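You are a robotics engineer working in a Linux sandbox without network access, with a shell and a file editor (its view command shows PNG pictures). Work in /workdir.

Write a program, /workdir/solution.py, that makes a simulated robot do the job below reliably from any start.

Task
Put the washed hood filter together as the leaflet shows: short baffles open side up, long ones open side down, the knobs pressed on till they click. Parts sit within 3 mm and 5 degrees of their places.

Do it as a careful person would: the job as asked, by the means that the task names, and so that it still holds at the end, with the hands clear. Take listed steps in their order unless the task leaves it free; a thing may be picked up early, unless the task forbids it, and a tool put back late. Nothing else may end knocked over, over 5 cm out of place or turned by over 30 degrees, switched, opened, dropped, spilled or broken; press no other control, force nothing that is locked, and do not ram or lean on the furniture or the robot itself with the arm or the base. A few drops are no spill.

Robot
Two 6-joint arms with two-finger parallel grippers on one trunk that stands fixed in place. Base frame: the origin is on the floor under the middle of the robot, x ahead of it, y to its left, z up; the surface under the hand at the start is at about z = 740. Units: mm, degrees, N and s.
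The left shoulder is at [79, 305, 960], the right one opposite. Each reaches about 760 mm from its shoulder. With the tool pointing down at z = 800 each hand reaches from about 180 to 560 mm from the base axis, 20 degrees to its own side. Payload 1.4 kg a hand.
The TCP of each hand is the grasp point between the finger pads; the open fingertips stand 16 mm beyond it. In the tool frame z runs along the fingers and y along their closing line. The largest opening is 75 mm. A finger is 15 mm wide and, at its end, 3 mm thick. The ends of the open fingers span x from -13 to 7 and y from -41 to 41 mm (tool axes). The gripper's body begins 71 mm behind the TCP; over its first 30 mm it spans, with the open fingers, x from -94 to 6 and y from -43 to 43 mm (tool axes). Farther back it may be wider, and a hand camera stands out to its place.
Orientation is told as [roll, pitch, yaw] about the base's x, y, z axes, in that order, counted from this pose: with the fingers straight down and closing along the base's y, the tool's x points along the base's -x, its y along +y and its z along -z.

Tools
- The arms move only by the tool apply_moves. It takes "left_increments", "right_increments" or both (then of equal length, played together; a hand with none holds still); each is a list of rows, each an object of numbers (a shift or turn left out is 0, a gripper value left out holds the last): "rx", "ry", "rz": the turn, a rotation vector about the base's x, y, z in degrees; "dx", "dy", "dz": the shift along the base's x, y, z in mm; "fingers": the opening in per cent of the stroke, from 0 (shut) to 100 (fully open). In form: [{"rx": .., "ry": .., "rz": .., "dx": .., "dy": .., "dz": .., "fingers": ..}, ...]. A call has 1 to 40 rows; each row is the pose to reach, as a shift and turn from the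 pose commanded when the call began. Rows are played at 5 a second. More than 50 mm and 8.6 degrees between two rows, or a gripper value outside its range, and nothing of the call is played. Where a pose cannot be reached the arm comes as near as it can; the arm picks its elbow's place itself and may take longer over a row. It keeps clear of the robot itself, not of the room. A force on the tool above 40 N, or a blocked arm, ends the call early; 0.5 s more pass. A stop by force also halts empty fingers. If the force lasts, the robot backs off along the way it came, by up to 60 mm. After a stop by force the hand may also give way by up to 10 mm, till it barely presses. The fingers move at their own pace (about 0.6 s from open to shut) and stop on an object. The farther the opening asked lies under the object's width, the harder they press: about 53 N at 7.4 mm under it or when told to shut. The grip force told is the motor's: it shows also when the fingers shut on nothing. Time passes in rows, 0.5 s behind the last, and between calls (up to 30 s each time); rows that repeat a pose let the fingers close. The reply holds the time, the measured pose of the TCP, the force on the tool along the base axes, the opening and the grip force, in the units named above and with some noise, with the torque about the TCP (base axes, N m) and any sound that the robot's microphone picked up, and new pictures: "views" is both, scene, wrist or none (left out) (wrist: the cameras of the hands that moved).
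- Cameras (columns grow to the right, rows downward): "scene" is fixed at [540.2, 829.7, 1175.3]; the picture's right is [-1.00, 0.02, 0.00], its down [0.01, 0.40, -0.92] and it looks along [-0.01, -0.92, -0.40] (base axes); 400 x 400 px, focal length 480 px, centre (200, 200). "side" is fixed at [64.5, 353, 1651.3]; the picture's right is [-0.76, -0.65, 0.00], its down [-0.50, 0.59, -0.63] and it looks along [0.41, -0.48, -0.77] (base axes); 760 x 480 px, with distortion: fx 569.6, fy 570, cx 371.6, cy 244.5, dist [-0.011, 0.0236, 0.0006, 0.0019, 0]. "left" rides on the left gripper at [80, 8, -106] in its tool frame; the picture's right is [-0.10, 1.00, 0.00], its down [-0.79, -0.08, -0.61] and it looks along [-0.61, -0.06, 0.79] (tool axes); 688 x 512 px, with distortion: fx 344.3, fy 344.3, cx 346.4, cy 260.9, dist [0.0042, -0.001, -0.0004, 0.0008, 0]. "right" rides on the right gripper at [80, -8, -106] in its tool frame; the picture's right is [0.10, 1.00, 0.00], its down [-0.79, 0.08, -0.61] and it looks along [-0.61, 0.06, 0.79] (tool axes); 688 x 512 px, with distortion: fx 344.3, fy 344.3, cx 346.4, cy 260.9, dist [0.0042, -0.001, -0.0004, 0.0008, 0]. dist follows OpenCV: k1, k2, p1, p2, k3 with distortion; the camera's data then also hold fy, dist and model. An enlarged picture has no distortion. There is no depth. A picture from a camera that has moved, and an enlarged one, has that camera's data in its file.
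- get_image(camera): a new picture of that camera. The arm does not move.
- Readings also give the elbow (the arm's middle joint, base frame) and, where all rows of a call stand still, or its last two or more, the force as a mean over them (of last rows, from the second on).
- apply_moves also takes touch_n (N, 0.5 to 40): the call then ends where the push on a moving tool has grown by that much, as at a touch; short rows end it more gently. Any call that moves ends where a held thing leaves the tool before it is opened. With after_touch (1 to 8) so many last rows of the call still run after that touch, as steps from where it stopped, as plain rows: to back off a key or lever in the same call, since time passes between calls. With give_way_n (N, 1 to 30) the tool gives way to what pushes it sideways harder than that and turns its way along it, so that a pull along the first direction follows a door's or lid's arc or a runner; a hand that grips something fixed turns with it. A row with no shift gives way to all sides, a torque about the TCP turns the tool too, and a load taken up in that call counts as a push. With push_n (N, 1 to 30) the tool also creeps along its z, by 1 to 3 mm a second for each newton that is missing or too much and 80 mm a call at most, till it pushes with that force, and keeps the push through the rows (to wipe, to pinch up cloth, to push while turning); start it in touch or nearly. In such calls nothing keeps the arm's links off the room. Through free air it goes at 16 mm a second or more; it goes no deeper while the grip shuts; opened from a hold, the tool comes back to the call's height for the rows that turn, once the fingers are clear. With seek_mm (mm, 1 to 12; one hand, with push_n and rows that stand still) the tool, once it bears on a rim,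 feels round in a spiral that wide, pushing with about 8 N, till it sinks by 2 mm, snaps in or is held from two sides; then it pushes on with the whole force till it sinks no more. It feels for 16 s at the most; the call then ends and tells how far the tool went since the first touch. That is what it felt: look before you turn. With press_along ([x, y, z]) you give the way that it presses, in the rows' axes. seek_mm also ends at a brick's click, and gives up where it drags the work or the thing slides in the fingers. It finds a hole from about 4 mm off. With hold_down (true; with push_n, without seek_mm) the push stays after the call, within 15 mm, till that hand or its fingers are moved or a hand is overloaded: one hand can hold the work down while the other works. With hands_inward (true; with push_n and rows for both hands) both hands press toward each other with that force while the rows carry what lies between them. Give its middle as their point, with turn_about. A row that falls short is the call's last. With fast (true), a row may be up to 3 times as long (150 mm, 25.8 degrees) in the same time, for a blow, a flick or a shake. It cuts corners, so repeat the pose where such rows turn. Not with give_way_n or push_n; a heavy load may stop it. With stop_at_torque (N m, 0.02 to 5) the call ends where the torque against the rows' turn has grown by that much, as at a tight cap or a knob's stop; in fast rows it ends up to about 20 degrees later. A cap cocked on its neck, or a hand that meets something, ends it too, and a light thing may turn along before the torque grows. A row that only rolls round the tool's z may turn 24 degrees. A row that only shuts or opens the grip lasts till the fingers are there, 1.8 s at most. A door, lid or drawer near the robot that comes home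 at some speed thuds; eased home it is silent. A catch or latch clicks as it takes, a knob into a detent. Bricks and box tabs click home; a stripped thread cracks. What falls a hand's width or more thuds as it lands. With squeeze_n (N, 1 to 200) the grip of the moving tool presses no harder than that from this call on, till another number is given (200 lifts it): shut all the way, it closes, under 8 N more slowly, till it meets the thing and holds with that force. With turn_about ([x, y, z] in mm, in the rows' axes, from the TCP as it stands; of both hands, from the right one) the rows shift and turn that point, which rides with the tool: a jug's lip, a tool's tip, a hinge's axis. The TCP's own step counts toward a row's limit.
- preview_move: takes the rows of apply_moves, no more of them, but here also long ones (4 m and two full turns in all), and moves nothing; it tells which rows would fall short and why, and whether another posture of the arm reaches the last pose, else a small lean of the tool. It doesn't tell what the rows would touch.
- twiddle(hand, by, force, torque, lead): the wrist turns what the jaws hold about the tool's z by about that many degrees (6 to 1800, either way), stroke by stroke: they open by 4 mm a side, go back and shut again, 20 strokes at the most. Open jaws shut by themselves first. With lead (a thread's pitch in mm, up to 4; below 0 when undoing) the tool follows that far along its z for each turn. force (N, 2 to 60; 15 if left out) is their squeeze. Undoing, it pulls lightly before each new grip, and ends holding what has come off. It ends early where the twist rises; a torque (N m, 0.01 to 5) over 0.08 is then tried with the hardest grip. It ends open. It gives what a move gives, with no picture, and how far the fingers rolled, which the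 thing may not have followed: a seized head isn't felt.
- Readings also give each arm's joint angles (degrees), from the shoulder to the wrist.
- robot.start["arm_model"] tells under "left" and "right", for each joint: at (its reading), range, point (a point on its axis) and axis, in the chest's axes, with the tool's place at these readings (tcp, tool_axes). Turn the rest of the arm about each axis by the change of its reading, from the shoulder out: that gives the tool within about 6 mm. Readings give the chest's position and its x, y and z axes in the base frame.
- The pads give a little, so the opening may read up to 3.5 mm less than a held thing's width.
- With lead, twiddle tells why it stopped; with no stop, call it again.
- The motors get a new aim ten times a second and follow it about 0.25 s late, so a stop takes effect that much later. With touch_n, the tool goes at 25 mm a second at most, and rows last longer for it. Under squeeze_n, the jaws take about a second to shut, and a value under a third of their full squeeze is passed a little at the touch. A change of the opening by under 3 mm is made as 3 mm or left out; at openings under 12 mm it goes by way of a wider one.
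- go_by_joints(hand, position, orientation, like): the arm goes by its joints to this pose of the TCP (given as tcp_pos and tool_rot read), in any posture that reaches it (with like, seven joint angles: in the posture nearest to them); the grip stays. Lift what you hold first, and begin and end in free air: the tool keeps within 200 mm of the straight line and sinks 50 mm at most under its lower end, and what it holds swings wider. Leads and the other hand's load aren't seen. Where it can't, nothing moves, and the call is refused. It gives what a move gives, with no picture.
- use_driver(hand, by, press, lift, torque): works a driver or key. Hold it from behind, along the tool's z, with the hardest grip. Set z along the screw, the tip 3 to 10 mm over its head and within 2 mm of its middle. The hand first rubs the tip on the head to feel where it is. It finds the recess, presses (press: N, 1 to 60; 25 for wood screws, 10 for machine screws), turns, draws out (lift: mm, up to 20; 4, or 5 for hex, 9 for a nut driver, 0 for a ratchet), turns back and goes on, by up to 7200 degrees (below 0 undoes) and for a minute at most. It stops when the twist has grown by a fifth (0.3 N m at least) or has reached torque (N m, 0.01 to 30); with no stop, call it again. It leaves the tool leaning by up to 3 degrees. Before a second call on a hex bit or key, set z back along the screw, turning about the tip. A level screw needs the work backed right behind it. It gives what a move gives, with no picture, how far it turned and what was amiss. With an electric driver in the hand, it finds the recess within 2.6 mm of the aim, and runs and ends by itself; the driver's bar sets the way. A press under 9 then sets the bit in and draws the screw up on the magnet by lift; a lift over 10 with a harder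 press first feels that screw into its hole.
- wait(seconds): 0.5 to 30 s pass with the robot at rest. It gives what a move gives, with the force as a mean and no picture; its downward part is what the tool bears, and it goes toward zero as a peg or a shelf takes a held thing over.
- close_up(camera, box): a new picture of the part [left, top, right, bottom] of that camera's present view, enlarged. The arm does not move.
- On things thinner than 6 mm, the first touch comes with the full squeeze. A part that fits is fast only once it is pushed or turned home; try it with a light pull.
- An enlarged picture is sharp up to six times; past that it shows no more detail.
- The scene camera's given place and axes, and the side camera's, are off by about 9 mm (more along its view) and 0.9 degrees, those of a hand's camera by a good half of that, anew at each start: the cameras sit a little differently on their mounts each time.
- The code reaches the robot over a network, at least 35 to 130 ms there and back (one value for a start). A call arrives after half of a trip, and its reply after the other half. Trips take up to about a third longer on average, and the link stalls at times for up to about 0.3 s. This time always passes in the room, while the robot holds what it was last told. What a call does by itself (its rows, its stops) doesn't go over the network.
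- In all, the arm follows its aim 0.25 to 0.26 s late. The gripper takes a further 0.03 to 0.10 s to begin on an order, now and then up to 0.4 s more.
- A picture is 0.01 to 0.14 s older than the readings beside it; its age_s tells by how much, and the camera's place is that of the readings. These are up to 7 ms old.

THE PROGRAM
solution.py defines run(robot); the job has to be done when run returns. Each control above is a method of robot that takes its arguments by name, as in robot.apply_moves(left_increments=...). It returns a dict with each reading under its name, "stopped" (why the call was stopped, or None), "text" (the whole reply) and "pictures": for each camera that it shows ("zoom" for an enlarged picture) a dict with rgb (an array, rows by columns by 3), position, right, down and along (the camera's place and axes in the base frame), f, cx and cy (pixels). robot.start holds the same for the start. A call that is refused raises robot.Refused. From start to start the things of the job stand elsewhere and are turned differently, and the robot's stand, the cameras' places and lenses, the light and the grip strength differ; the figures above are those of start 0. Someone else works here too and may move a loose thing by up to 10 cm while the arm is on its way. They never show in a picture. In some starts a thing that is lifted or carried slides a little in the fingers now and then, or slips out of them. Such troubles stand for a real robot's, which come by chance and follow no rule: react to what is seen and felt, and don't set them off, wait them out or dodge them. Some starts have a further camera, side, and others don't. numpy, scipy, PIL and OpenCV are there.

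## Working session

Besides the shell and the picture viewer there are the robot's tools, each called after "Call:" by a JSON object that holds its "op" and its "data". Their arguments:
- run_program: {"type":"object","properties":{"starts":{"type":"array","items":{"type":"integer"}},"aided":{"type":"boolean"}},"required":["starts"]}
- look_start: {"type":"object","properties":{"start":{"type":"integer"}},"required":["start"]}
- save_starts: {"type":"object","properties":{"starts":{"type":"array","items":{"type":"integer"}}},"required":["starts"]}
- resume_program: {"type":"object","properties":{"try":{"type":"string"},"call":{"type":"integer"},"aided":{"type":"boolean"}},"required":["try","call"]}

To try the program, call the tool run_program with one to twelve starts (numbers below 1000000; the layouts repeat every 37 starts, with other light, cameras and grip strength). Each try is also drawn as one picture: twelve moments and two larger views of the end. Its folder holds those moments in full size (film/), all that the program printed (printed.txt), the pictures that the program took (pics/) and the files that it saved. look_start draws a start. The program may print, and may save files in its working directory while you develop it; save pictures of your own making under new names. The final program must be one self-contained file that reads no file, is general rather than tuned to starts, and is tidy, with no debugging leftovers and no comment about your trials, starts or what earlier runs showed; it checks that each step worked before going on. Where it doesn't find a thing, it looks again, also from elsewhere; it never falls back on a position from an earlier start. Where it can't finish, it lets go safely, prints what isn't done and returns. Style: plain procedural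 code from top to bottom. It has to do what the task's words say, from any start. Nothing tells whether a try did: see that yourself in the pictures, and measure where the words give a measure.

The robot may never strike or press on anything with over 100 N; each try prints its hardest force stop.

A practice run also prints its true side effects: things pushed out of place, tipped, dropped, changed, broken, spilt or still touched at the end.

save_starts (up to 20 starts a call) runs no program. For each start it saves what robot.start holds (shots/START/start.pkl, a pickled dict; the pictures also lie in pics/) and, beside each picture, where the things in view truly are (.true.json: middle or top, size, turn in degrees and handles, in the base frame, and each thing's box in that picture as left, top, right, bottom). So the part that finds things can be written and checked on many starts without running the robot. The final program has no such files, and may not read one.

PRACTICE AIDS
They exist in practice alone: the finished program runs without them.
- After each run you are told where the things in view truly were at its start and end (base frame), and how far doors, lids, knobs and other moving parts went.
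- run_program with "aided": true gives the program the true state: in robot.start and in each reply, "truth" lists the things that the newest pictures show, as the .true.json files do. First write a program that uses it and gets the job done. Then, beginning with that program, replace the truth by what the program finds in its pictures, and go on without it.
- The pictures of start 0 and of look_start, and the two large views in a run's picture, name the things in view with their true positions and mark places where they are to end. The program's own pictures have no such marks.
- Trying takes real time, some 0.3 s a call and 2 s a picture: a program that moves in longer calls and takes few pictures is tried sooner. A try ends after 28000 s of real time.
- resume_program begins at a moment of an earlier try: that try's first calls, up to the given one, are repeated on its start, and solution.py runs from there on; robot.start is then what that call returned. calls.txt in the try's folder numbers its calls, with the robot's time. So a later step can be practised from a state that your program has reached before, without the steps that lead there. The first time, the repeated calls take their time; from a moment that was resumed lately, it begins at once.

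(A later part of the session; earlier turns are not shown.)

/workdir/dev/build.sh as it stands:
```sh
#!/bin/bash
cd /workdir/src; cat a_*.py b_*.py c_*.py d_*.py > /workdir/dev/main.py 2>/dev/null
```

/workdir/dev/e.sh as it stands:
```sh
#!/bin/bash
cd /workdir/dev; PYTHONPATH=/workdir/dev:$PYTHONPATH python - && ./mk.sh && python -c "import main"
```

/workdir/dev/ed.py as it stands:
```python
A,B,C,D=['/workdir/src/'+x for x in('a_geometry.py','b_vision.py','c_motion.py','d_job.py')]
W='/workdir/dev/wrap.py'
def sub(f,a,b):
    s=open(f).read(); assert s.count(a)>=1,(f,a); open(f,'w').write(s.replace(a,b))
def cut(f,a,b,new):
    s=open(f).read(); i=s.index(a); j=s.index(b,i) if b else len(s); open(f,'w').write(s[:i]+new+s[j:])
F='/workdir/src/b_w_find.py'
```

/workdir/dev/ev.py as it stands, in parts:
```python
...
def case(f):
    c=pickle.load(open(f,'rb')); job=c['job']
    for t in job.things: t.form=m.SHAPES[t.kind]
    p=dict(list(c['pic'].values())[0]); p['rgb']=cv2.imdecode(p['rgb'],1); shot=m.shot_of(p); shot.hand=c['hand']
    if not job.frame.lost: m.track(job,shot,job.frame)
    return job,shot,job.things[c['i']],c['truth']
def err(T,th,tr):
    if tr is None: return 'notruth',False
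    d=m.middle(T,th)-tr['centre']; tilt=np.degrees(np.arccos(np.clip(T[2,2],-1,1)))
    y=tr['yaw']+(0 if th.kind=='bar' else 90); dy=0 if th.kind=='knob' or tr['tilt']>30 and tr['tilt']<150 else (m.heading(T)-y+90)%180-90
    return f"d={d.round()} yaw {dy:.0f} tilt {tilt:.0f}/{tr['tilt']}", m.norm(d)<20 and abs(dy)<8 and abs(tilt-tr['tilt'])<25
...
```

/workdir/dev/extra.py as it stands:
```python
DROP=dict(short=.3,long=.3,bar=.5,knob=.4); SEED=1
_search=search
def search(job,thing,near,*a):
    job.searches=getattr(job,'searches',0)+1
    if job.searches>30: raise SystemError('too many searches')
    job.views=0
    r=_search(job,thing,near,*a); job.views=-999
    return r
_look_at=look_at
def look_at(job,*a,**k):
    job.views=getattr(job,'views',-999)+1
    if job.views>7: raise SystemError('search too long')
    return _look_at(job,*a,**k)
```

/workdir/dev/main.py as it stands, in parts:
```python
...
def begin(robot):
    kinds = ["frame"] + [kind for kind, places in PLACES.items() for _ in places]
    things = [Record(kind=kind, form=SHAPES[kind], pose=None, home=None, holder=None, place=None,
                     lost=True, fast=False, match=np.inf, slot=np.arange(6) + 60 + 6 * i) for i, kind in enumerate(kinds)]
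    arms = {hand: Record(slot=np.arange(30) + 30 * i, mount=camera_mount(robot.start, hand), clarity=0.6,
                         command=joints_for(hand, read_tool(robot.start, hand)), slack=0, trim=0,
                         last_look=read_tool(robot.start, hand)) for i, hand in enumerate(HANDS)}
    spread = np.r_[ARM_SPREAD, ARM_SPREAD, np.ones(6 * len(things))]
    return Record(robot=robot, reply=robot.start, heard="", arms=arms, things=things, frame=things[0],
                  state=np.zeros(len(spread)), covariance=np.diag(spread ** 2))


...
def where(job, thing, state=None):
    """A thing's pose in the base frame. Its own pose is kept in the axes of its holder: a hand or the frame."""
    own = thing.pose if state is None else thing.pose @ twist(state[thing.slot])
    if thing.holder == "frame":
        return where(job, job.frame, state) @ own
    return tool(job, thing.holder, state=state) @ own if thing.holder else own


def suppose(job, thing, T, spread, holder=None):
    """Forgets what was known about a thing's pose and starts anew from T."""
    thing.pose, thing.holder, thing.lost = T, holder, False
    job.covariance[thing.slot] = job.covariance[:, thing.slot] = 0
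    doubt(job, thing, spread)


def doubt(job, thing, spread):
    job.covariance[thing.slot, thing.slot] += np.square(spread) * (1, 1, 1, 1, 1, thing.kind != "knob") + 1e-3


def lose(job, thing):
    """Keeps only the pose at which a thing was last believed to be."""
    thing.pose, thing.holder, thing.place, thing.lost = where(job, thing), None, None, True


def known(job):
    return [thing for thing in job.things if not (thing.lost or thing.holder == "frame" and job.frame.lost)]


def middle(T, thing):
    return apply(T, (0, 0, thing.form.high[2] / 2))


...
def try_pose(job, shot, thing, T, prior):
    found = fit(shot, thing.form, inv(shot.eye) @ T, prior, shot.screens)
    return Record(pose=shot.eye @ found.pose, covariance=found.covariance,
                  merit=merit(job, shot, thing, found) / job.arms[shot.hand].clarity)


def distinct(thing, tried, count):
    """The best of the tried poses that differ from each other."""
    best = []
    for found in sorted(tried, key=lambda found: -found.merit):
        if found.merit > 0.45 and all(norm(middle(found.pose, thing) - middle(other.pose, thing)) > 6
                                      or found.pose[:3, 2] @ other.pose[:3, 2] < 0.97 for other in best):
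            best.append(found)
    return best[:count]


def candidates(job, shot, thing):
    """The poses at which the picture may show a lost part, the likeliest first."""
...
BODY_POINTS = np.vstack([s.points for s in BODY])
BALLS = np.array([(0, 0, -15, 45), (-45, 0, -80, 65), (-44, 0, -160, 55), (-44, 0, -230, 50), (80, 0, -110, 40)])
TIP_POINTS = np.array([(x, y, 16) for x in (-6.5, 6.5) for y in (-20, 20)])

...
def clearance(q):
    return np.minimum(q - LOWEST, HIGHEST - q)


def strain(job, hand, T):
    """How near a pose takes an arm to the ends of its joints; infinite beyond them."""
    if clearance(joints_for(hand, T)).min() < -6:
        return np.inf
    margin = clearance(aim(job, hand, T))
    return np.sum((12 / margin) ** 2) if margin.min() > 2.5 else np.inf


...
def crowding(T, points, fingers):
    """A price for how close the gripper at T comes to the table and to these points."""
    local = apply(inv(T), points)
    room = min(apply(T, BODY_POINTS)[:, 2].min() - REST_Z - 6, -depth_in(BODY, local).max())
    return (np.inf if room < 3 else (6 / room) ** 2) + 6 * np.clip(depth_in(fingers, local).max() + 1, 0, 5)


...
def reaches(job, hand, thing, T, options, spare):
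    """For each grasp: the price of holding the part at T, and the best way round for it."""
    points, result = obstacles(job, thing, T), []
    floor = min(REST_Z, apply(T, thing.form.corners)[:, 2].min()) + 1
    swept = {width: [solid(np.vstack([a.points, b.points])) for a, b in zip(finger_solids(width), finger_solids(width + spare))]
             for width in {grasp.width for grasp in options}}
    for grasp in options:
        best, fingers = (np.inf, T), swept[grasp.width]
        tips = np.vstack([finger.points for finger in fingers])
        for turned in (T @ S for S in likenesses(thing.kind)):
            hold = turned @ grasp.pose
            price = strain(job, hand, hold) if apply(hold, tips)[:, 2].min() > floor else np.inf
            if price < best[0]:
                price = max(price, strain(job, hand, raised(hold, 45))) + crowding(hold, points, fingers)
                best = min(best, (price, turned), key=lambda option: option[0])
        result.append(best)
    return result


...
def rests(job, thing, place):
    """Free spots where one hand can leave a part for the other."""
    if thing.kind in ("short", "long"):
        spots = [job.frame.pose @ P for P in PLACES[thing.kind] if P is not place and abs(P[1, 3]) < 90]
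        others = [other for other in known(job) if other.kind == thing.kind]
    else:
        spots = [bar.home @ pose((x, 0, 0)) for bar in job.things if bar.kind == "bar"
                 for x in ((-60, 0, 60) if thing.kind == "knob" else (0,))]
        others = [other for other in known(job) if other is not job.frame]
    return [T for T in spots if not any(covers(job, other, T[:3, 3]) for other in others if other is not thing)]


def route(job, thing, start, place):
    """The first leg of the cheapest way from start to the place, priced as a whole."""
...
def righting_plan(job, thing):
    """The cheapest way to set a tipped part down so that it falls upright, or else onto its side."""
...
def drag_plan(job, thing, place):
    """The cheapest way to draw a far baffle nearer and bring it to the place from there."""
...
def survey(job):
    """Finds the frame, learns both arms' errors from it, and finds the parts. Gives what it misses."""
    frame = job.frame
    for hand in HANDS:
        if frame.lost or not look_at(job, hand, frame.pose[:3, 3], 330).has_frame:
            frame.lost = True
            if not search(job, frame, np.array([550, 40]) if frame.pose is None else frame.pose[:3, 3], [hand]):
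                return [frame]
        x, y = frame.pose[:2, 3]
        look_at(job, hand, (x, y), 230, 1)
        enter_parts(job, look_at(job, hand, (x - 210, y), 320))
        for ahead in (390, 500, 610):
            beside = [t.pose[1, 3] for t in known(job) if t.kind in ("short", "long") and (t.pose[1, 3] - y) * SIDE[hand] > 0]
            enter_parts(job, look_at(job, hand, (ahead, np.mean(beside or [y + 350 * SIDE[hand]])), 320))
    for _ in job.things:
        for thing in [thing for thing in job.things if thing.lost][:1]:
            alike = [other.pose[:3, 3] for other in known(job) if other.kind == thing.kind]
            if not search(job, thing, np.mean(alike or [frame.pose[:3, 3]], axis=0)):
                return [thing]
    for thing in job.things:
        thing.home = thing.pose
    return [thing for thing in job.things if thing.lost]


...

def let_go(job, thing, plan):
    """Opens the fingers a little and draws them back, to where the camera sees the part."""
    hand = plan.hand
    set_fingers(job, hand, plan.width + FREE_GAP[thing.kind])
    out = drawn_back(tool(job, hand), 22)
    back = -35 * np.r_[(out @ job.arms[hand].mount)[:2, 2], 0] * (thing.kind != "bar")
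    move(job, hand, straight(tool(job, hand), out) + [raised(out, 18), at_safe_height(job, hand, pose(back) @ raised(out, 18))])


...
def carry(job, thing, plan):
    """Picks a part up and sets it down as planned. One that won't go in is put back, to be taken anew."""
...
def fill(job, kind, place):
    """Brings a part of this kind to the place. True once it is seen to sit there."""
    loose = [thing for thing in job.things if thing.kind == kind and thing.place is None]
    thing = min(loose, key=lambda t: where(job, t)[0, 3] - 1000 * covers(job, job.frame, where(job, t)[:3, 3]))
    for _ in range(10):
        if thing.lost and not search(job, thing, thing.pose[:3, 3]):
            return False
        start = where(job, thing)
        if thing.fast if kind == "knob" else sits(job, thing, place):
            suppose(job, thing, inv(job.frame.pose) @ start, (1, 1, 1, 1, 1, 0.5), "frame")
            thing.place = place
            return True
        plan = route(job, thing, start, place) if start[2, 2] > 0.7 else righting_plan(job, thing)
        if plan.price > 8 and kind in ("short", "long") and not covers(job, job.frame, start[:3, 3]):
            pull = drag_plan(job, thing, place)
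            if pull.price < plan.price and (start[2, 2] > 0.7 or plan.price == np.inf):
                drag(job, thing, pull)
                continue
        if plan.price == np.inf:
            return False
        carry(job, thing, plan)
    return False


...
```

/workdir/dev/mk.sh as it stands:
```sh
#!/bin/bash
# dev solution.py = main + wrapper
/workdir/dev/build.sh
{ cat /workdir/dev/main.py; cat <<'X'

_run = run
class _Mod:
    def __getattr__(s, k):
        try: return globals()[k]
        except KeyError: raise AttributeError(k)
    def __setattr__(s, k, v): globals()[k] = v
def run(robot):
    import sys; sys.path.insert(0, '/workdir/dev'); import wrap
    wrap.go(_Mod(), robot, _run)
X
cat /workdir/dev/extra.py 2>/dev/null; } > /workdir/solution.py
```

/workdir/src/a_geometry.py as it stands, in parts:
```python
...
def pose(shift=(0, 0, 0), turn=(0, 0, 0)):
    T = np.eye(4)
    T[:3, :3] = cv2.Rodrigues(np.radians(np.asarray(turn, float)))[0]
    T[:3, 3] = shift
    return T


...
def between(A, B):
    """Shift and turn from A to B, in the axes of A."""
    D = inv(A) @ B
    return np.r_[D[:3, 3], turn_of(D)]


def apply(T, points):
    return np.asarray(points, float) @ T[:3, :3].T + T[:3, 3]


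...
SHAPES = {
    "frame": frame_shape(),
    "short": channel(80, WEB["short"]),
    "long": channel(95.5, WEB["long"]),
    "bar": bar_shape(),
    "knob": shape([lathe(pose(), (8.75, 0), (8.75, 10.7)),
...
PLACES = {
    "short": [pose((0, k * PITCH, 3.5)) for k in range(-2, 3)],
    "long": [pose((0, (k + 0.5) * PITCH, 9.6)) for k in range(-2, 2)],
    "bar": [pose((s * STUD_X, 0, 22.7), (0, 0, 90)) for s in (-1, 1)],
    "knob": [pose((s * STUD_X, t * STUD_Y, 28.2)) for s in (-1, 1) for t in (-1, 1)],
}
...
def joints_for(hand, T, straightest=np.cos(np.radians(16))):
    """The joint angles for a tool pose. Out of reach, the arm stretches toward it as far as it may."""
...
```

```bash
cd /workdir; dev/e.sh <<'X'
from ed import *
sub(C,'''    """How near a pose takes an arm to the ends of its joints; infinite beyond them."""
    if clearance(joints_for(hand, T)).min() < -6:
''','''    """How near a pose takes an arm to the ends of its joints; infinite beyond them and at the robot's stand."""
    if clearance(joints_for(hand, T)).min() < -6 or (apply(T, BODY_POINTS)[:, ::2] < STAND).all(1).any():
''')
sub(C,'''TIP_POINTS = ''','''STAND = (175, 860)   # the robot's own body reaches this far ahead, up to this height
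TIP_POINTS = ''')
sub(C,'''+ crowding(hold, points, fingers)
''','''+ crowding(hold, points, fingers)
                price += 5 * sum(norm(between(hold, missed)) < 14 for missed in job.arms[hand].misses)
''')
sub(B,'''slack=0, trim=0,
''','''slack=0, trim=0, misses=[],
''')
sub(B,'''lost=True, fast=False, match=np.inf, slot''','''lost=True, fast=False, match=np.inf,
                     refuted=[], slot''')
sub(B,'''place=None,
                     lost=True, fast=False, match=np.inf,
                     refuted''','''place=None, lost=True, fast=False,
                     match=np.inf, refuted''')
sub(B,'''def known(job):''','''def refute(job, thing):
    """Gives up a part as lost because it could not be taken where it seemed to lie."""
    lose(job, thing)
    thing.refuted.append(thing.pose)


def known(job):''')
sub(F,'''def distinct(thing, tried, count):''','''def alike(thing, A, B):
    return norm(middle(A, thing) - middle(B, thing)) < 6 and A[:3, 2] @ B[:3, 2] > 0.97


def distinct(thing, tried, count):''')
sub(F,'''        if found.merit > 0.45 and all(norm(middle(found.pose, thing) - middle(other.pose, thing)) > 6
                                      or found.pose[:3, 2] @ other.pose[:3, 2] < 0.97 for other in best):
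''','''        if found.merit > 0.45 and not any(alike(thing, found.pose, other.pose) for other in best):
''')
sub(F,'''    return Record(pose=shot.eye @ found.pose, covariance=found.covariance,
                  merit=merit(job, shot, thing, found) / job.arms[shot.hand].clarity)''','''    discount = 0.04 * sum(alike(thing, shot.eye @ found.pose, P) for P in thing.refuted)
    return Record(pose=shot.eye @ found.pose, covariance=found.covariance,
                  merit=merit(job, shot, thing, found) / job.arms[shot.hand].clarity - discount)''')
sub(D,'''            alike = [other''','''            others = [other''')
sub(D,"np.mean(alike or","np.mean(others or")
sub(D,'''        let_go(job, thing, plan)
        doubt(job, thing, (3, 3, 2, 3, 2, 2))
        return False
''','''        job.arms[plan.hand].misses.append(where(job, thing) @ plan.grasp)
        let_go(job, thing, plan)
        refute(job, thing)
        return False
''')
sub(D,'''        if plan.price == np.inf:
            return False
        carry(job, thing, plan)
''','''        if plan.price < np.inf:
            carry(job, thing, plan)
        else:
            refute(job, thing)
''')
sub(D,"for _ in range(10):\n        if thing.lost","for _ in range(14):\n        if thing.lost")
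sub('/workdir/dev/ev.py',"    for t in job.things: t.form=m.SHAPES[t.kind]\n","    for t in job.things: t.form=m.SHAPES[t.kind]; t.refuted=[]\n    for a in job.arms.values(): a.misses=[]\n")
X
cat > dev/q2.py <<'X'
# planner on the true poses of the drop cases
import os; os.environ['OMP_NUM_THREADS']='1'
from ev import *
def one(f):
    job,shot,th,tr=case(f)
    c=m.candidates(job,shot,th); good=[x for x in c if err(x.pose,th,tr)[1]]
    if not good: return os.path.basename(f),'nofit'
    m.suppose(job,th,good[0].pose,(1,1,1,1,1,1)); start=th.pose
    free=[P for P in m.PLACES[th.kind] if not any(t.place is not None and np.allclose(t.place,P) for t in job.things)]
    p=m.route(job,th,start,free[0]) if start[2,2]>.7 else m.righting_plan(job,th)
    d=m.drag_plan(job,th,free[0]).price if th.kind in m.WEB and p.price>8 else None
    return os.path.basename(f),th.kind,tr['centre'],tr['tilt'],p.hand,round(p.price,1),d
if __name__=='__main__':
    import multiprocessing as mp
    fs=[f'cases/{p}.pkl' for p in sys.argv[1:]]
    with mp.Pool(2) as P:
        for r in P.imap(one,fs): print(*r,flush=True)
X
cd dev; time python q2.py 011_start9_57 013_start0_670 013_start14_169 013_start5_167 013_start5_55 013_start7_732 015_start5_70 016_start10_36 017_start10_38 017_start12_366 017_start12_38 017_start12_65 017_start14_195 017_start14_328 017_start19_288 017_start19_449 017_start2_109 017_start2_232 017_start4_171 017_start6_216 017_start6_233 017_start6_54
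```

```text
011_start9_57.pkl short [589. 260. 758.] 6 left 1.4 None
013_start0_670.pkl bar [507. -23. 772.] 103 left inf None
013_start14_169.pkl short [570. 474. 762.] 90 left inf inf
013_start5_167.pkl short [637. 360. 761.] 90 left inf inf
013_start5_55.pkl short [604. -55. 763.] 17 right 1.0 None
013_start7_732.pkl nofit
015_start5_70.pkl short [559. 252. 761.] 5 left 2.7 None
016_start10_36.pkl short [507. 266. 759.] 7 left 1.3 None
017_start10_38.pkl short [504. 258. 769.] 4 left 1.4 None
017_start12_366.pkl knob [508. -17. 772.] 77 right 0.5 None
017_start12_38.pkl short [551.  39. 768.] 2 left 0.9 None
017_start12_65.pkl short [541. 233. 767.] 2 left 0.6 None
017_start14_195.pkl long [557. -73. 757.] 38 left inf inf
017_start14_328.pkl long [580. -63. 759.] 44 left inf inf
017_start19_288.pkl bar [435. -28. 760.] 18 right 1.1 None
017_start19_449.pkl knob [520.   4. 773.] 54 left inf None
017_start2_109.pkl short [545. 206. 768.] 18 left 0.6 None
017_start2_232.pkl long [549. -98. 766.] 17 right 1.0 None
017_start4_171.pkl long [515.  43. 764.] 22 right 0.7 None
017_start6_216.pkl long [ 561. -163.  755.] 168 right 10.0 inf
017_start6_233.pkl long [ 567. -309.  750.] 180 right 7.3 None
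017_start6_54.pkl short [535. 213. 760.] 15 left 0.8 None
real	2m52.613s
user	5m2.896s
sys	0m24.659s
```

```bash
cd /workdir; sed -i 's/^DROP=.*/DROP={}; SEED=1/; s/job.views>7/job.views>14/' dev/extra.py; dev/mk.sh
```

```text
(no output)
```

Call:
{"op": "run_program", "data": {"starts": [13,15,16,17,2,4,10,12], "aided": true}}

```text
start 13: the program ran to its end; ended at 789 s after 459 calls; force stops 0; side effects: none; picture: runs/019_start13/film.png
truly, at the start (base frame, mm): filter frame middle [526.0, 11.0, 763.0], turned -86.0 degrees; short baffle middle [349.0, 329.0, 750.0], turned 10.0 degrees; short baffle middle [410.0, 342.0, 750.0], turned 8.0 degrees; short baffle middle [473.0, 348.0, 750.0], turned 10.0 degrees; short baffle middle [535.0, 362.0, 750.0], turned 8.0 degrees; short baffle middle [598.0, 368.0, 750.0], turned 10.0 degrees; long baffle middle [396.0, -365.0, 750.0], turned -9.0 degrees; long baffle middle [459.0, -370.0, 750.0], turned -7.0 degrees; long baffle middle [521.0, -383.0, 750.0], turned -9.0 degrees; long baffle middle [584.0, -388.0, 750.0], turned -7.0 degrees; clamp bar middle [307.0, 10.0, 762.0], turned -91.0 degrees; clamp bar middle [355.0, 9.0, 762.0], turned -91.0 degrees; black snap knob middle [346.0, -274.0, 754.0], turned -98.0 degrees; black snap knob middle [338.0, -328.0, 754.0], turned -98.0 degrees; black snap knob middle [331.0, -381.0, 754.0], turned -98.0 degrees; black snap knob middle [323.0, -435.0, 754.0], turned -98.0 degrees
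truly, at the end (base frame, mm): filter frame middle [526.0, 11.0, 763.0], turned -86.0 degrees; short baffle middle [534.0, -93.0, 754.0], turned 94.0 degrees; short baffle middle [530.0, -40.0, 754.0], turned -85.0 degrees; short baffle middle [526.0, 11.0, 754.0], turned 94.0 degrees; short baffle middle [523.0, 63.0, 754.0], turned -86.0 degrees; short baffle middle [518.0, 114.0, 754.0], turned 95.0 degrees; long baffle middle [520.0, 89.0, 760.0], turned 95.0 degrees; long baffle middle [525.0, 37.0, 760.0], turned 94.0 degrees; long baffle middle [528.0, -15.0, 760.0], turned 94.0 degrees; long baffle middle [532.0, -66.0, 760.0], turned 94.0 degrees; clamp bar middle [614.0, 17.0, 785.0], turned -86.0 degrees; clamp bar middle [439.0, 4.0, 785.0], turned -86.0 degrees; black snap knob middle [448.0, -127.0, 784.0], turned -80.0 degrees; black snap knob middle [625.0, -114.0, 784.0], turned -5.0 degrees; black snap knob middle [428.0, 136.0, 784.0], turned 40.0 degrees; black snap knob middle [604.0, 150.0, 784.0], turned -2.0 degrees
The filter is assembled.
res +++++++++++++++ calls 459 real 1538 in calls 1268 cpu 214

start 15: the program ran to its end; ended at 580 s after 407 calls; force stops 0; side effects: none; picture: runs/019_start15/film.png
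truly, at the start (base frame, mm): filter frame middle [524.0, 114.0, 763.0], turned -88.0 degrees; short baffle middle [335.0, 435.0, 750.0], turned 5.0 degrees; short baffle middle [397.0, 443.0, 750.0], turned 3.0 degrees; short baffle middle [461.0, 443.0, 750.0], turned 5.0 degrees; short baffle middle [523.0, 451.0, 750.0], turned 3.0 degrees; short baffle middle [586.0, 452.0, 750.0], turned 5.0 degrees; long baffle middle [387.0, -265.0, 750.0], turned 9.0 degrees; long baffle middle [448.0, -250.0, 750.0], turned 11.0 degrees; long baffle middle [511.0, -242.0, 750.0], turned 9.0 degrees; long baffle middle [572.0, -227.0, 750.0], turned 11.0 degrees; clamp bar middle [297.0, 115.0, 762.0], turned -90.0 degrees; clamp bar middle [345.0, 115.0, 762.0], turned -90.0 degrees; black snap knob middle [310.0, -194.0, 754.0], turned -80.0 degrees; black snap knob middle [320.0, -247.0, 754.0], turned -80.0 degrees; black snap knob middle [329.0, -301.0, 754.0], turned -80.0 degrees; black snap knob middle [339.0, -354.0, 754.0], turned -80.0 degrees
truly, at the end (base frame, mm): filter frame middle [525.0, 114.0, 763.0], turned -88.0 degrees; short baffle middle [527.0, 10.0, 754.0], turned -88.0 degrees; short baffle middle [526.0, 62.0, 754.0], turned -88.0 degrees; short baffle middle [525.0, 113.0, 754.0], turned -88.0 degrees; short baffle middle [522.0, 165.0, 754.0], turned -88.0 degrees; short baffle middle [521.0, 217.0, 754.0], turned 92.0 degrees; long baffle middle [521.0, 192.0, 760.0], turned 92.0 degrees; long baffle middle [524.0, 140.0, 760.0], turned 92.0 degrees; long baffle middle [526.0, 88.0, 760.0], turned 92.0 degrees; long baffle middle [528.0, 36.0, 760.0], turned 92.0 degrees; clamp bar middle [613.0, 117.0, 785.0], turned -88.0 degrees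; clamp bar middle [436.0, 111.0, 785.0], turned -88.0 degrees; black snap knob middle [609.0, 249.0, 784.0], turned -33.0 degrees; black snap knob middle [432.0, 243.0, 784.0], turned -63.0 degrees; black snap knob middle [617.0, -15.0, 784.0], turned 12.0 degrees; black snap knob middle [440.0, -21.0, 784.0], turned 12.0 degrees
The filter is assembled.
res +++++++++++++++ calls 407 real 1116 in calls 1007 cpu 77

start 16: the program ran to its end; ended at 632 s after 403 calls; force stops 0; side effects: none; picture: runs/019_start16/film.png
truly, at the start (base frame, mm): filter frame middle [537.0, -51.0, 763.0], turned -88.0 degrees; short baffle middle [346.0, 271.0, 750.0], turned 6.0 degrees; short baffle middle [408.0, 281.0, 750.0], turned 4.0 degrees; short baffle middle [471.0, 282.0, 750.0], turned 6.0 degrees; short baffle middle [534.0, 292.0, 750.0], turned 4.0 degrees; short baffle middle [597.0, 293.0, 750.0], turned 6.0 degrees; long baffle middle [422.0, -378.0, 750.0], turned -1.0 degrees; long baffle middle [485.0, -374.0, 750.0], turned 1.0 degrees; long baffle middle [548.0, -379.0, 750.0], turned -1.0 degrees; long baffle middle [611.0, -375.0, 750.0], turned 1.0 degrees; clamp bar middle [315.0, -60.0, 762.0], turned -94.0 degrees; clamp bar middle [363.0, -63.0, 762.0], turned -94.0 degrees; black snap knob middle [360.0, -294.0, 754.0], turned -90.0 degrees; black snap knob middle [360.0, -348.0, 754.0], turned -90.0 degrees; black snap knob middle [359.0, -402.0, 754.0], turned -90.0 degrees; black snap knob middle [359.0, -456.0, 754.0], turned -90.0 degrees
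truly, at the end (base frame, mm): filter frame middle [537.0, -51.0, 763.0], turned -88.0 degrees; short baffle middle [542.0, -155.0, 754.0], turned -88.0 degrees; short baffle middle [539.0, -104.0, 754.0], turned 93.0 degrees; short baffle middle [538.0, -51.0, 754.0], turned 92.0 degrees; short baffle middle [536.0, 1.0, 754.0], turned 92.0 degrees; short baffle middle [532.0, 52.0, 754.0], turned 93.0 degrees; long baffle middle [534.0, 27.0, 760.0], turned 92.0 degrees; long baffle middle [536.0, -25.0, 760.0], turned 92.0 degrees; long baffle middle [538.0, -78.0, 760.0], turned 92.0 degrees; long baffle middle [540.0, -129.0, 760.0], turned 92.0 degrees; clamp bar middle [625.0, -47.0, 785.0], turned -88.0 degrees; clamp bar middle [449.0, -55.0, 785.0], turned -87.0 degrees; black snap knob middle [454.0, -187.0, 784.0], turned -73.0 degrees; black snap knob middle [631.0, -179.0, 784.0], turned -119.0 degrees; black snap knob middle [443.0, 77.0, 784.0], turned -29.0 degrees; black snap knob middle [620.0, 84.0, 784.0], turned 17.0 degrees
The filter is assembled.
res +++++++++++++++ calls 403 real 1243 in calls 1047 cpu 144

start 17: the program ran to its end; ended at 676 s after 393 calls; force stops 0; side effects: none; picture: runs/019_start17/film.png
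truly, at the start (base frame, mm): filter frame middle [526.0, 146.0, 763.0], turned -89.0 degrees; short baffle middle [335.0, 474.0, 750.0], turned 10.0 degrees; short baffle middle [396.0, 487.0, 750.0], turned 8.0 degrees; short baffle middle [459.0, 493.0, 750.0], turned 10.0 degrees; short baffle middle [521.0, 507.0, 750.0], turned 8.0 degrees; short baffle middle [584.0, 512.0, 750.0], turned 10.0 degrees; long baffle middle [410.0, -203.0, 750.0], turned -3.0 degrees; long baffle middle [473.0, -201.0, 750.0], turned -1.0 degrees; long baffle middle [536.0, -206.0, 750.0], turned -3.0 degrees; long baffle middle [599.0, -204.0, 750.0], turned -1.0 degrees; clamp bar middle [294.0, 144.0, 762.0], turned -92.0 degrees; clamp bar middle [342.0, 142.0, 762.0], turned -92.0 degrees; black snap knob middle [349.0, -118.0, 754.0], turned -92.0 degrees; black snap knob middle [348.0, -172.0, 754.0], turned -92.0 degrees; black snap knob middle [347.0, -226.0, 754.0], turned -92.0 degrees; black snap knob middle [345.0, -280.0, 754.0], turned -92.0 degrees
truly, at the end (base frame, mm): filter frame middle [527.0, 146.0, 763.0], turned -89.0 degrees; short baffle middle [528.0, 42.0, 754.0], turned -89.0 degrees; short baffle middle [528.0, 94.0, 754.0], turned -89.0 degrees; short baffle middle [527.0, 146.0, 754.0], turned -89.0 degrees; short baffle middle [527.0, 199.0, 754.0], turned -89.0 degrees; short baffle middle [524.0, 250.0, 754.0], turned -89.0 degrees; long baffle middle [525.0, 225.0, 760.0], turned 91.0 degrees; long baffle middle [526.0, 173.0, 760.0], turned 91.0 degrees; long baffle middle [526.0, 120.0, 760.0], turned -89.0 degrees; long baffle middle [528.0, 68.0, 760.0], turned -89.0 degrees; clamp bar middle [615.0, 148.0, 785.0], turned -89.0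 degrees; clamp bar middle [438.0, 145.0, 785.0], turned -89.0 degrees; black snap knob middle [440.0, 13.0, 784.0], turned -75.0 degrees; black snap knob middle [617.0, 16.0, 784.0], turned -60.0 degrees; black snap knob middle [436.0, 277.0, 784.0], turned -76.0 degrees; black snap knob middle [613.0, 280.0, 784.0], turned -60.0 degrees
The filter is assembled.
res +++++++++++++++ calls 393 real 1283 in calls 1100 cpu 128

start 2: the program ran to its end; ended at 769 s after 462 calls; force stops 0; side effects: none; picture: runs/019_start2/film.png
truly, at the start (base frame, mm): filter frame middle [538.0, 91.0, 763.0], turned -91.0 degrees; short baffle middle [341.0, 449.0, 750.0], turned 4.0 degrees; short baffle middle [403.0, 456.0, 750.0], turned 2.0 degrees; short baffle middle [466.0, 454.0, 750.0], turned 4.0 degrees; short baffle middle [529.0, 461.0, 750.0], turned 2.0 degrees; short baffle middle [592.0, 460.0, 750.0], turned 4.0 degrees; long baffle middle [453.0, -269.0, 750.0], turned -3.0 degrees; long baffle middle [516.0, -267.0, 750.0], turned -1.0 degrees; long baffle middle [579.0, -274.0, 750.0], turned -3.0 degrees; long baffle middle [642.0, -272.0, 750.0], turned -1.0 degrees; clamp bar middle [308.0, 133.0, 762.0], turned -89.0 degrees; clamp bar middle [356.0, 134.0, 762.0], turned -89.0 degrees; black snap knob middle [393.0, -183.0, 754.0], turned -92.0 degrees; black snap knob middle [391.0, -237.0, 754.0], turned -92.0 degrees; black snap knob middle [389.0, -291.0, 754.0], turned -92.0 degrees; black snap knob middle [387.0, -345.0, 754.0], turned -92.0 degrees
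truly, at the end (base frame, mm): filter frame middle [538.0, 91.0, 763.0], turned -91.0 degrees; short baffle middle [535.0, -13.0, 754.0], turned -91.0 degrees; short baffle middle [538.0, 38.0, 754.0], turned -91.0 degrees; short baffle middle [539.0, 91.0, 754.0], turned -91.0 degrees; short baffle middle [540.0, 142.0, 754.0], turned -91.0 degrees; short baffle middle [541.0, 195.0, 754.0], turned -91.0 degrees; long baffle middle [540.0, 168.0, 760.0], turned -91.0 degrees; long baffle middle [538.0, 117.0, 760.0], turned -91.0 degrees; long baffle middle [537.0, 65.0, 760.0], turned -91.0 degrees; long baffle middle [536.0, 13.0, 760.0], turned -91.0 degrees; clamp bar middle [626.0, 89.0, 785.0], turned -91.0 degrees; clamp bar middle [449.0, 93.0, 785.0], turned -91.0 degrees; black snap knob middle [447.0, -39.0, 784.0], turned -78.0 degrees; black snap knob middle [624.0, -43.0, 784.0], turned -19.0 degrees; black snap knob middle [453.0, 225.0, 784.0], turned -77.0 degrees; black snap knob middle [629.0, 221.0, 784.0], turned -18.0 degrees
The filter is assembled.
res +++++++++++++++ calls 462 real 1466 in calls 1233 cpu 175

start 4: the program ran to its end; ended at 967 s after 605 calls; force stops 0; side effects: none; picture: runs/019_start4/film.png
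truly, at the start (base frame, mm): filter frame middle [525.0, -35.0, 763.0], turned -90.0 degrees; short baffle middle [390.0, 302.0, 750.0], turned 4.0 degrees; short baffle middle [453.0, 309.0, 750.0], turned 2.0 degrees; short baffle middle [516.0, 308.0, 750.0], turned 4.0 degrees; short baffle middle [579.0, 314.0, 750.0], turned 2.0 degrees; short baffle middle [642.0, 313.0, 750.0], turned 4.0 degrees; long baffle middle [424.0, -375.0, 750.0], turned -5.0 degrees; long baffle middle [487.0, -375.0, 750.0], turned -3.0 degrees; long baffle middle [550.0, -384.0, 750.0], turned -5.0 degrees; long baffle middle [613.0, -385.0, 750.0], turned -3.0 degrees; clamp bar middle [299.0, -54.0, 762.0], turned -88.0 degrees; clamp bar middle [347.0, -52.0, 762.0], turned -88.0 degrees; black snap knob middle [368.0, -287.0, 754.0], turned -94.0 degrees; black snap knob middle [364.0, -341.0, 754.0], turned -94.0 degrees; black snap knob middle [360.0, -395.0, 754.0], turned -94.0 degrees; black snap knob middle [355.0, -449.0, 754.0], turned -94.0 degrees
truly, at the end (base frame, mm): filter frame middle [526.0, -35.0, 763.0], turned -90.0 degrees; short baffle middle [524.0, -139.0, 754.0], turned -90.0 degrees; short baffle middle [525.0, -87.0, 754.0], turned 90.0 degrees; short baffle middle [526.0, -35.0, 754.0], turned 90.0 degrees; short baffle middle [526.0, 17.0, 754.0], turned -91.0 degrees; short baffle middle [526.0, 69.0, 754.0], turned 90.0 degrees; long baffle middle [527.0, 44.0, 760.0], turned 90.0 degrees; long baffle middle [526.0, -9.0, 760.0], turned 90.0 degrees; long baffle middle [526.0, -60.0, 760.0], turned 90.0 degrees; long baffle middle [525.0, -112.0, 760.0], turned 90.0 degrees; clamp bar middle [615.0, -36.0, 785.0], turned -90.0 degrees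; clamp bar middle [438.0, -34.0, 785.0], turned -90.0 degrees; black snap knob middle [437.0, -166.0, 784.0], turned -79.0 degrees; black snap knob middle [614.0, -167.0, 784.0], turned -123.0 degrees; black snap knob middle [438.0, 98.0, 784.0], turned -79.0 degrees; black snap knob middle [615.0, 97.0, 784.0], turned -32.0 degrees
The filter is assembled.
res +++++++++++++++ calls 605 real 1952 in calls 1682 cpu 225

start 10: the program ran to its end; ended at 721 s after 445 calls; force stops 0; side effects: none; picture: runs/019_start10/film.png
truly, at the start (base frame, mm): filter frame middle [548.0, 40.0, 763.0], turned -91.0 degrees; short baffle middle [378.0, 388.0, 750.0], turned 1.0 degrees; short baffle middle [441.0, 392.0, 750.0], turned -1.0 degrees; short baffle middle [504.0, 388.0, 750.0], turned 1.0 degrees; short baffle middle [567.0, 392.0, 750.0], turned -1.0 degrees; short baffle middle [630.0, 388.0, 750.0], turned 1.0 degrees; long baffle middle [381.0, -295.0, 750.0], turned 0.0 degrees; long baffle middle [444.0, -290.0, 750.0], turned 2.0 degrees; long baffle middle [507.0, -293.0, 750.0], turned 0.0 degrees; long baffle middle [570.0, -288.0, 750.0], turned 2.0 degrees; clamp bar middle [299.0, 59.0, 762.0], turned -94.0 degrees; clamp bar middle [347.0, 55.0, 762.0], turned -94.0 degrees; black snap knob middle [316.0, -213.0, 754.0], turned -89.0 degrees; black snap knob middle [317.0, -267.0, 754.0], turned -89.0 degrees; black snap knob middle [318.0, -321.0, 754.0], turned -89.0 degrees; black snap knob middle [319.0, -375.0, 754.0], turned -89.0 degrees
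truly, at the end (base frame, mm): filter frame middle [548.0, 40.0, 763.0], turned -91.0 degrees; short baffle middle [546.0, -64.0, 754.0], turned -91.0 degrees; short baffle middle [546.0, -13.0, 754.0], turned -91.0 degrees; short baffle middle [548.0, 39.0, 754.0], turned -91.0 degrees; short baffle middle [548.0, 92.0, 754.0], turned -91.0 degrees; short baffle middle [550.0, 143.0, 754.0], turned -91.0 degrees; long baffle middle [550.0, 117.0, 760.0], turned 89.0 degrees; long baffle middle [549.0, 66.0, 760.0], turned 89.0 degrees; long baffle middle [547.0, 13.0, 760.0], turned 89.0 degrees; long baffle middle [546.0, -38.0, 760.0], turned 89.0 degrees; clamp bar middle [636.0, 37.0, 785.0], turned -91.0 degrees; clamp bar middle [459.0, 42.0, 785.0], turned -91.0 degrees; black snap knob middle [639.0, 170.0, 784.0], turned -47.0 degrees; black snap knob middle [463.0, 174.0, 784.0], turned -46.0 degrees; black snap knob middle [633.0, -94.0, 784.0], turned 0.0 degrees; black snap knob middle [456.0, -90.0, 784.0], turned -1.0 degrees
The filter is assembled.
res +++++++++++++++ calls 445 real 1391 in calls 1197 cpu 136

start 12: the program ran to its end; ended at 601 s after 380 calls; force stops 0; side effects: none; picture: runs/019_start12/film.png
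truly, at the start (base frame, mm): filter frame middle [548.0, 109.0, 763.0], turned -91.0 degrees; short baffle middle [363.0, 441.0, 750.0], turned 1.0 degrees; short baffle middle [426.0, 445.0, 750.0], turned -1.0 degrees; short baffle middle [489.0, 441.0, 750.0], turned 1.0 degrees; short baffle middle [552.0, 444.0, 750.0], turned -1.0 degrees; short baffle middle [615.0, 440.0, 750.0], turned 1.0 degrees; long baffle middle [388.0, -248.0, 750.0], turned -6.0 degrees; long baffle middle [451.0, -250.0, 750.0], turned -4.0 degrees; long baffle middle [513.0, -260.0, 750.0], turned -6.0 degrees; long baffle middle [576.0, -261.0, 750.0], turned -4.0 degrees; clamp bar middle [307.0, 118.0, 762.0], turned -85.0 degrees; clamp bar middle [355.0, 122.0, 762.0], turned -85.0 degrees; black snap knob middle [332.0, -160.0, 754.0], turned -95.0 degrees; black snap knob middle [327.0, -214.0, 754.0], turned -95.0 degrees; black snap knob middle [323.0, -268.0, 754.0], turned -95.0 degrees; black snap knob middle [318.0, -322.0, 754.0], turned -95.0 degrees
truly, at the end (base frame, mm): filter frame middle [548.0, 109.0, 763.0], turned -91.0 degrees; short baffle middle [547.0, 5.0, 754.0], turned -91.0 degrees; short baffle middle [548.0, 57.0, 754.0], turned -91.0 degrees; short baffle middle [549.0, 109.0, 754.0], turned -91.0 degrees; short baffle middle [549.0, 161.0, 754.0], turned -90.0 degrees; short baffle middle [549.0, 213.0, 754.0], turned -91.0 degrees; long baffle middle [549.0, 188.0, 760.0], turned 89.0 degrees; long baffle middle [549.0, 135.0, 760.0], turned -91.0 degrees; long baffle middle [547.0, 83.0, 760.0], turned -91.0 degrees; long baffle middle [547.0, 31.0, 760.0], turned -91.0 degrees; clamp bar middle [637.0, 109.0, 785.0], turned -91.0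 degrees; clamp bar middle [459.0, 110.0, 785.0], turned -91.0 degrees; black snap knob middle [458.0, -22.0, 784.0], turned -95.0 degrees; black snap knob middle [635.0, -24.0, 784.0], turned -140.0 degrees; black snap knob middle [461.0, 242.0, 784.0], turned -50.0 degrees; black snap knob middle [638.0, 240.0, 784.0], turned -50.0 degrees
The filter is assembled.
res +++++++++++++++ calls 380 real 1127 in calls 975 cpu 104
```

```bash
cd /workdir/runs; for s in 13 15 16 17 2 4 10 12; do echo "== $s"; grep -E "False|SEARCH|STOP|TEXT|drag" 019_start$s/trace.txt | grep -v "heard: snap\|lost=False" | cut -c1-170; done
```

```text
== 13
   0  SEARCH frame0 near [550  40]
 104  drag left short4 at [605.5 359.6 744. ] by [-39.5  -6.6  -0. ] price 4.9
 116  SEARCH short4 near [564.5 354.5 743.9]
 166    STOP stopped in row 5 (right hand): the held thing left the tool; the commanded pose is now the measured one
 166  SEARCH long7 near [ 465.3 -364.   805.2]
 172   picked False w=51.0
 172  SEARCH long7 near [ 457.  -369.   746.1]
 211  drag right long9 at [ 578.9 -396.5  744. ] by [-39.6   5.8  -0. ] price 4.7
 221  SEARCH long9 near [ 536.7 -391.6  744.2]
 255    TEXT right hand out of reach, approached as far as the arm can: row 1 (row 1: the arm would meet the other arm; short by 4.0 mm and 1.0 degrees)
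 261    TEXT right hand out of reach, approached as far as the arm can: row 4 (row 4: the arm would meet the other arm; short by 18.0 mm and 0.0 degrees)
 290  SEARCH bar10 near [442.4  -2.5 766.3]
 436    pressed False [-2.6  0.4 10.1] F=[2.0, -0.1, -1.0]
== 15
   0  SEARCH frame0 near [550  40]
 238    lowered False [ 5.5 -3.1  9.7] F=[-4.5, 3.1, -0.6]
 256    lowered False [ 3.9 -1.1 11.2] F=[0.9, 0.3, -1.6]
== 16
   0  SEARCH frame0 near [550  40]
 193  drag right long9 at [ 601.9 -375.7  744. ] by [-70.   -0.8  -0. ] price 5.1
 203  SEARCH long9 near [ 530.2 -375.5  744. ]
 238    STOP stopped in row 7 (right hand): the held thing left the tool; the commanded pose is now the measured one
 238  SEARCH bar11 near [351.1 -36.6 806.6]
 290    lowered False [ 2.  -0.3 17.2] F=[-8.1, -5.1, -1.8]
== 17
   0  SEARCH frame0 near [550  40]
  98    lowered False [12.5 -1.8 15.6] F=[-1.0, 0.9, -1.6]
 107  drag left short4 at [579.3 517.6 744. ] by [-68.9 -12.5  -0. ] price 5.1
 119  SEARCH short4 near [511.1 505.1 744.1]
 212  drag right long9 at [ 601. -199.  744.] by [-70.    0.2  -0. ] price 6.2
 223  SEARCH long9 near [ 530.2 -198.8  744. ]
== 2
   0  SEARCH frame0 near [550  40]
  36    STOP stopped in row 6 (left hand): the held thing left the tool; the commanded pose is now the measured one
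  36  SEARCH short1 near [365.5 433.9 806.8]
 114  drag left short5 at [581.9 457.  744. ] by [-39.9  -2.5  -0. ] price 4.7
 125  SEARCH short5 near [545.3 454.9 744. ]
 233  drag right long9 at [ 630.3 -275.7  744. ] by [-100.     2.5   -0. ] price 6.4
 244  SEARCH long9 near [ 525.9 -273.8  743.8]
 353   picked False w=41.5
 353  SEARCH knob12 near [ 378.5 -294.6  743.9]
 439    pressed False [-0.6 -2.2 11.3] F=[-1.1, 0.2, -2.3]
== 4
   0  SEARCH frame0 near [550  40]
  28   picked False w=21.4
  28  SEARCH short1 near [371.9 309.7 744.1]
  77    lowered False [-1.9 -1.5 11.2] F=[-2.2, -1.7, -1.4]
 152  drag left short3 at [622.6 327.2 744.1] by [-39.8  -3.7  -0. ] price 4.9
 164  SEARCH short3 near [583.1 323.  743.8]
 195    lowered False [-2.9  1.3 13.6] F=[0.0, 0.4, 0.2]
 261  drag right long9 at [ 613.2 -372.9  744. ] by [-70.    2.4  -0. ] price 5.6
 274  SEARCH long9 near [ 542.8 -370.   744.2]
 304    STOP stopped in row 6 (right hand): the held thing left the tool; the commanded pose is now the measured one
 304  SEARCH bar10 near [329.5 -28.4 814.5]
 366    lowered False [ 6.9 -3.6  8.5] F=[3.9, -6.5, -1.8]
 378    TEXT left hand out of reach, approached as far as the arm can: row 2 (row 2: the arm would meet the other arm; short by 3.0 mm and 0.0 degrees)
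 384    lowered False [-11.1   5.1  19.6] F=[1.5, -1.0, -3.9]
 485    pressed False [ 1.1 -0.2 12.2] F=[7.5, 8.5, -1.4]
 506    pressed False [ 1.2  2.4 13.4] F=[-5.0, -3.7, -2.7]
 524    pressed False [ 1.5  1.2 11.4] F=[4.0, 3.6, 0.0]
 542    pressed False [ 0.5  2.6 11.5] F=[5.6, 5.3, -1.7]
== 10
   0  SEARCH frame0 near [550  40]
 100    lowered False [ 1.4 -0.4 10.6] F=[8.9, -4.2, -2.2]
 114  drag left short3 at [637.6 387.9 744. ] by [-100.    -0.9   -0. ] price 5.9
 126  SEARCH short3 near [539.7 385.8 744.1]
 157    lowered False [-2.7 -1.  11.5] F=[9.1, -2.9, -1.4]
 280    TEXT right hand out of reach, approached as far as the arm can: row 3 (row 3: the arm would meet the robot's body; short by 7.0 mm and 0.0 degrees)
 281    TEXT right hand out of reach, approached as far as the arm can: row 1 (row 1: the arm would meet the robot's body; short by 3.0 mm and 0.0 degrees)
 289   picked False w=20.0
 289  SEARCH bar10 near [304.1  60.  744.1]
== 12
   0  SEARCH frame0 near [550  40]
  96  drag left short5 at [607.2 444.6 744. ] by [-70.   -1.2  -0. ] price 5.1
 108  SEARCH short5 near [535.4 443.3 743.9]
```

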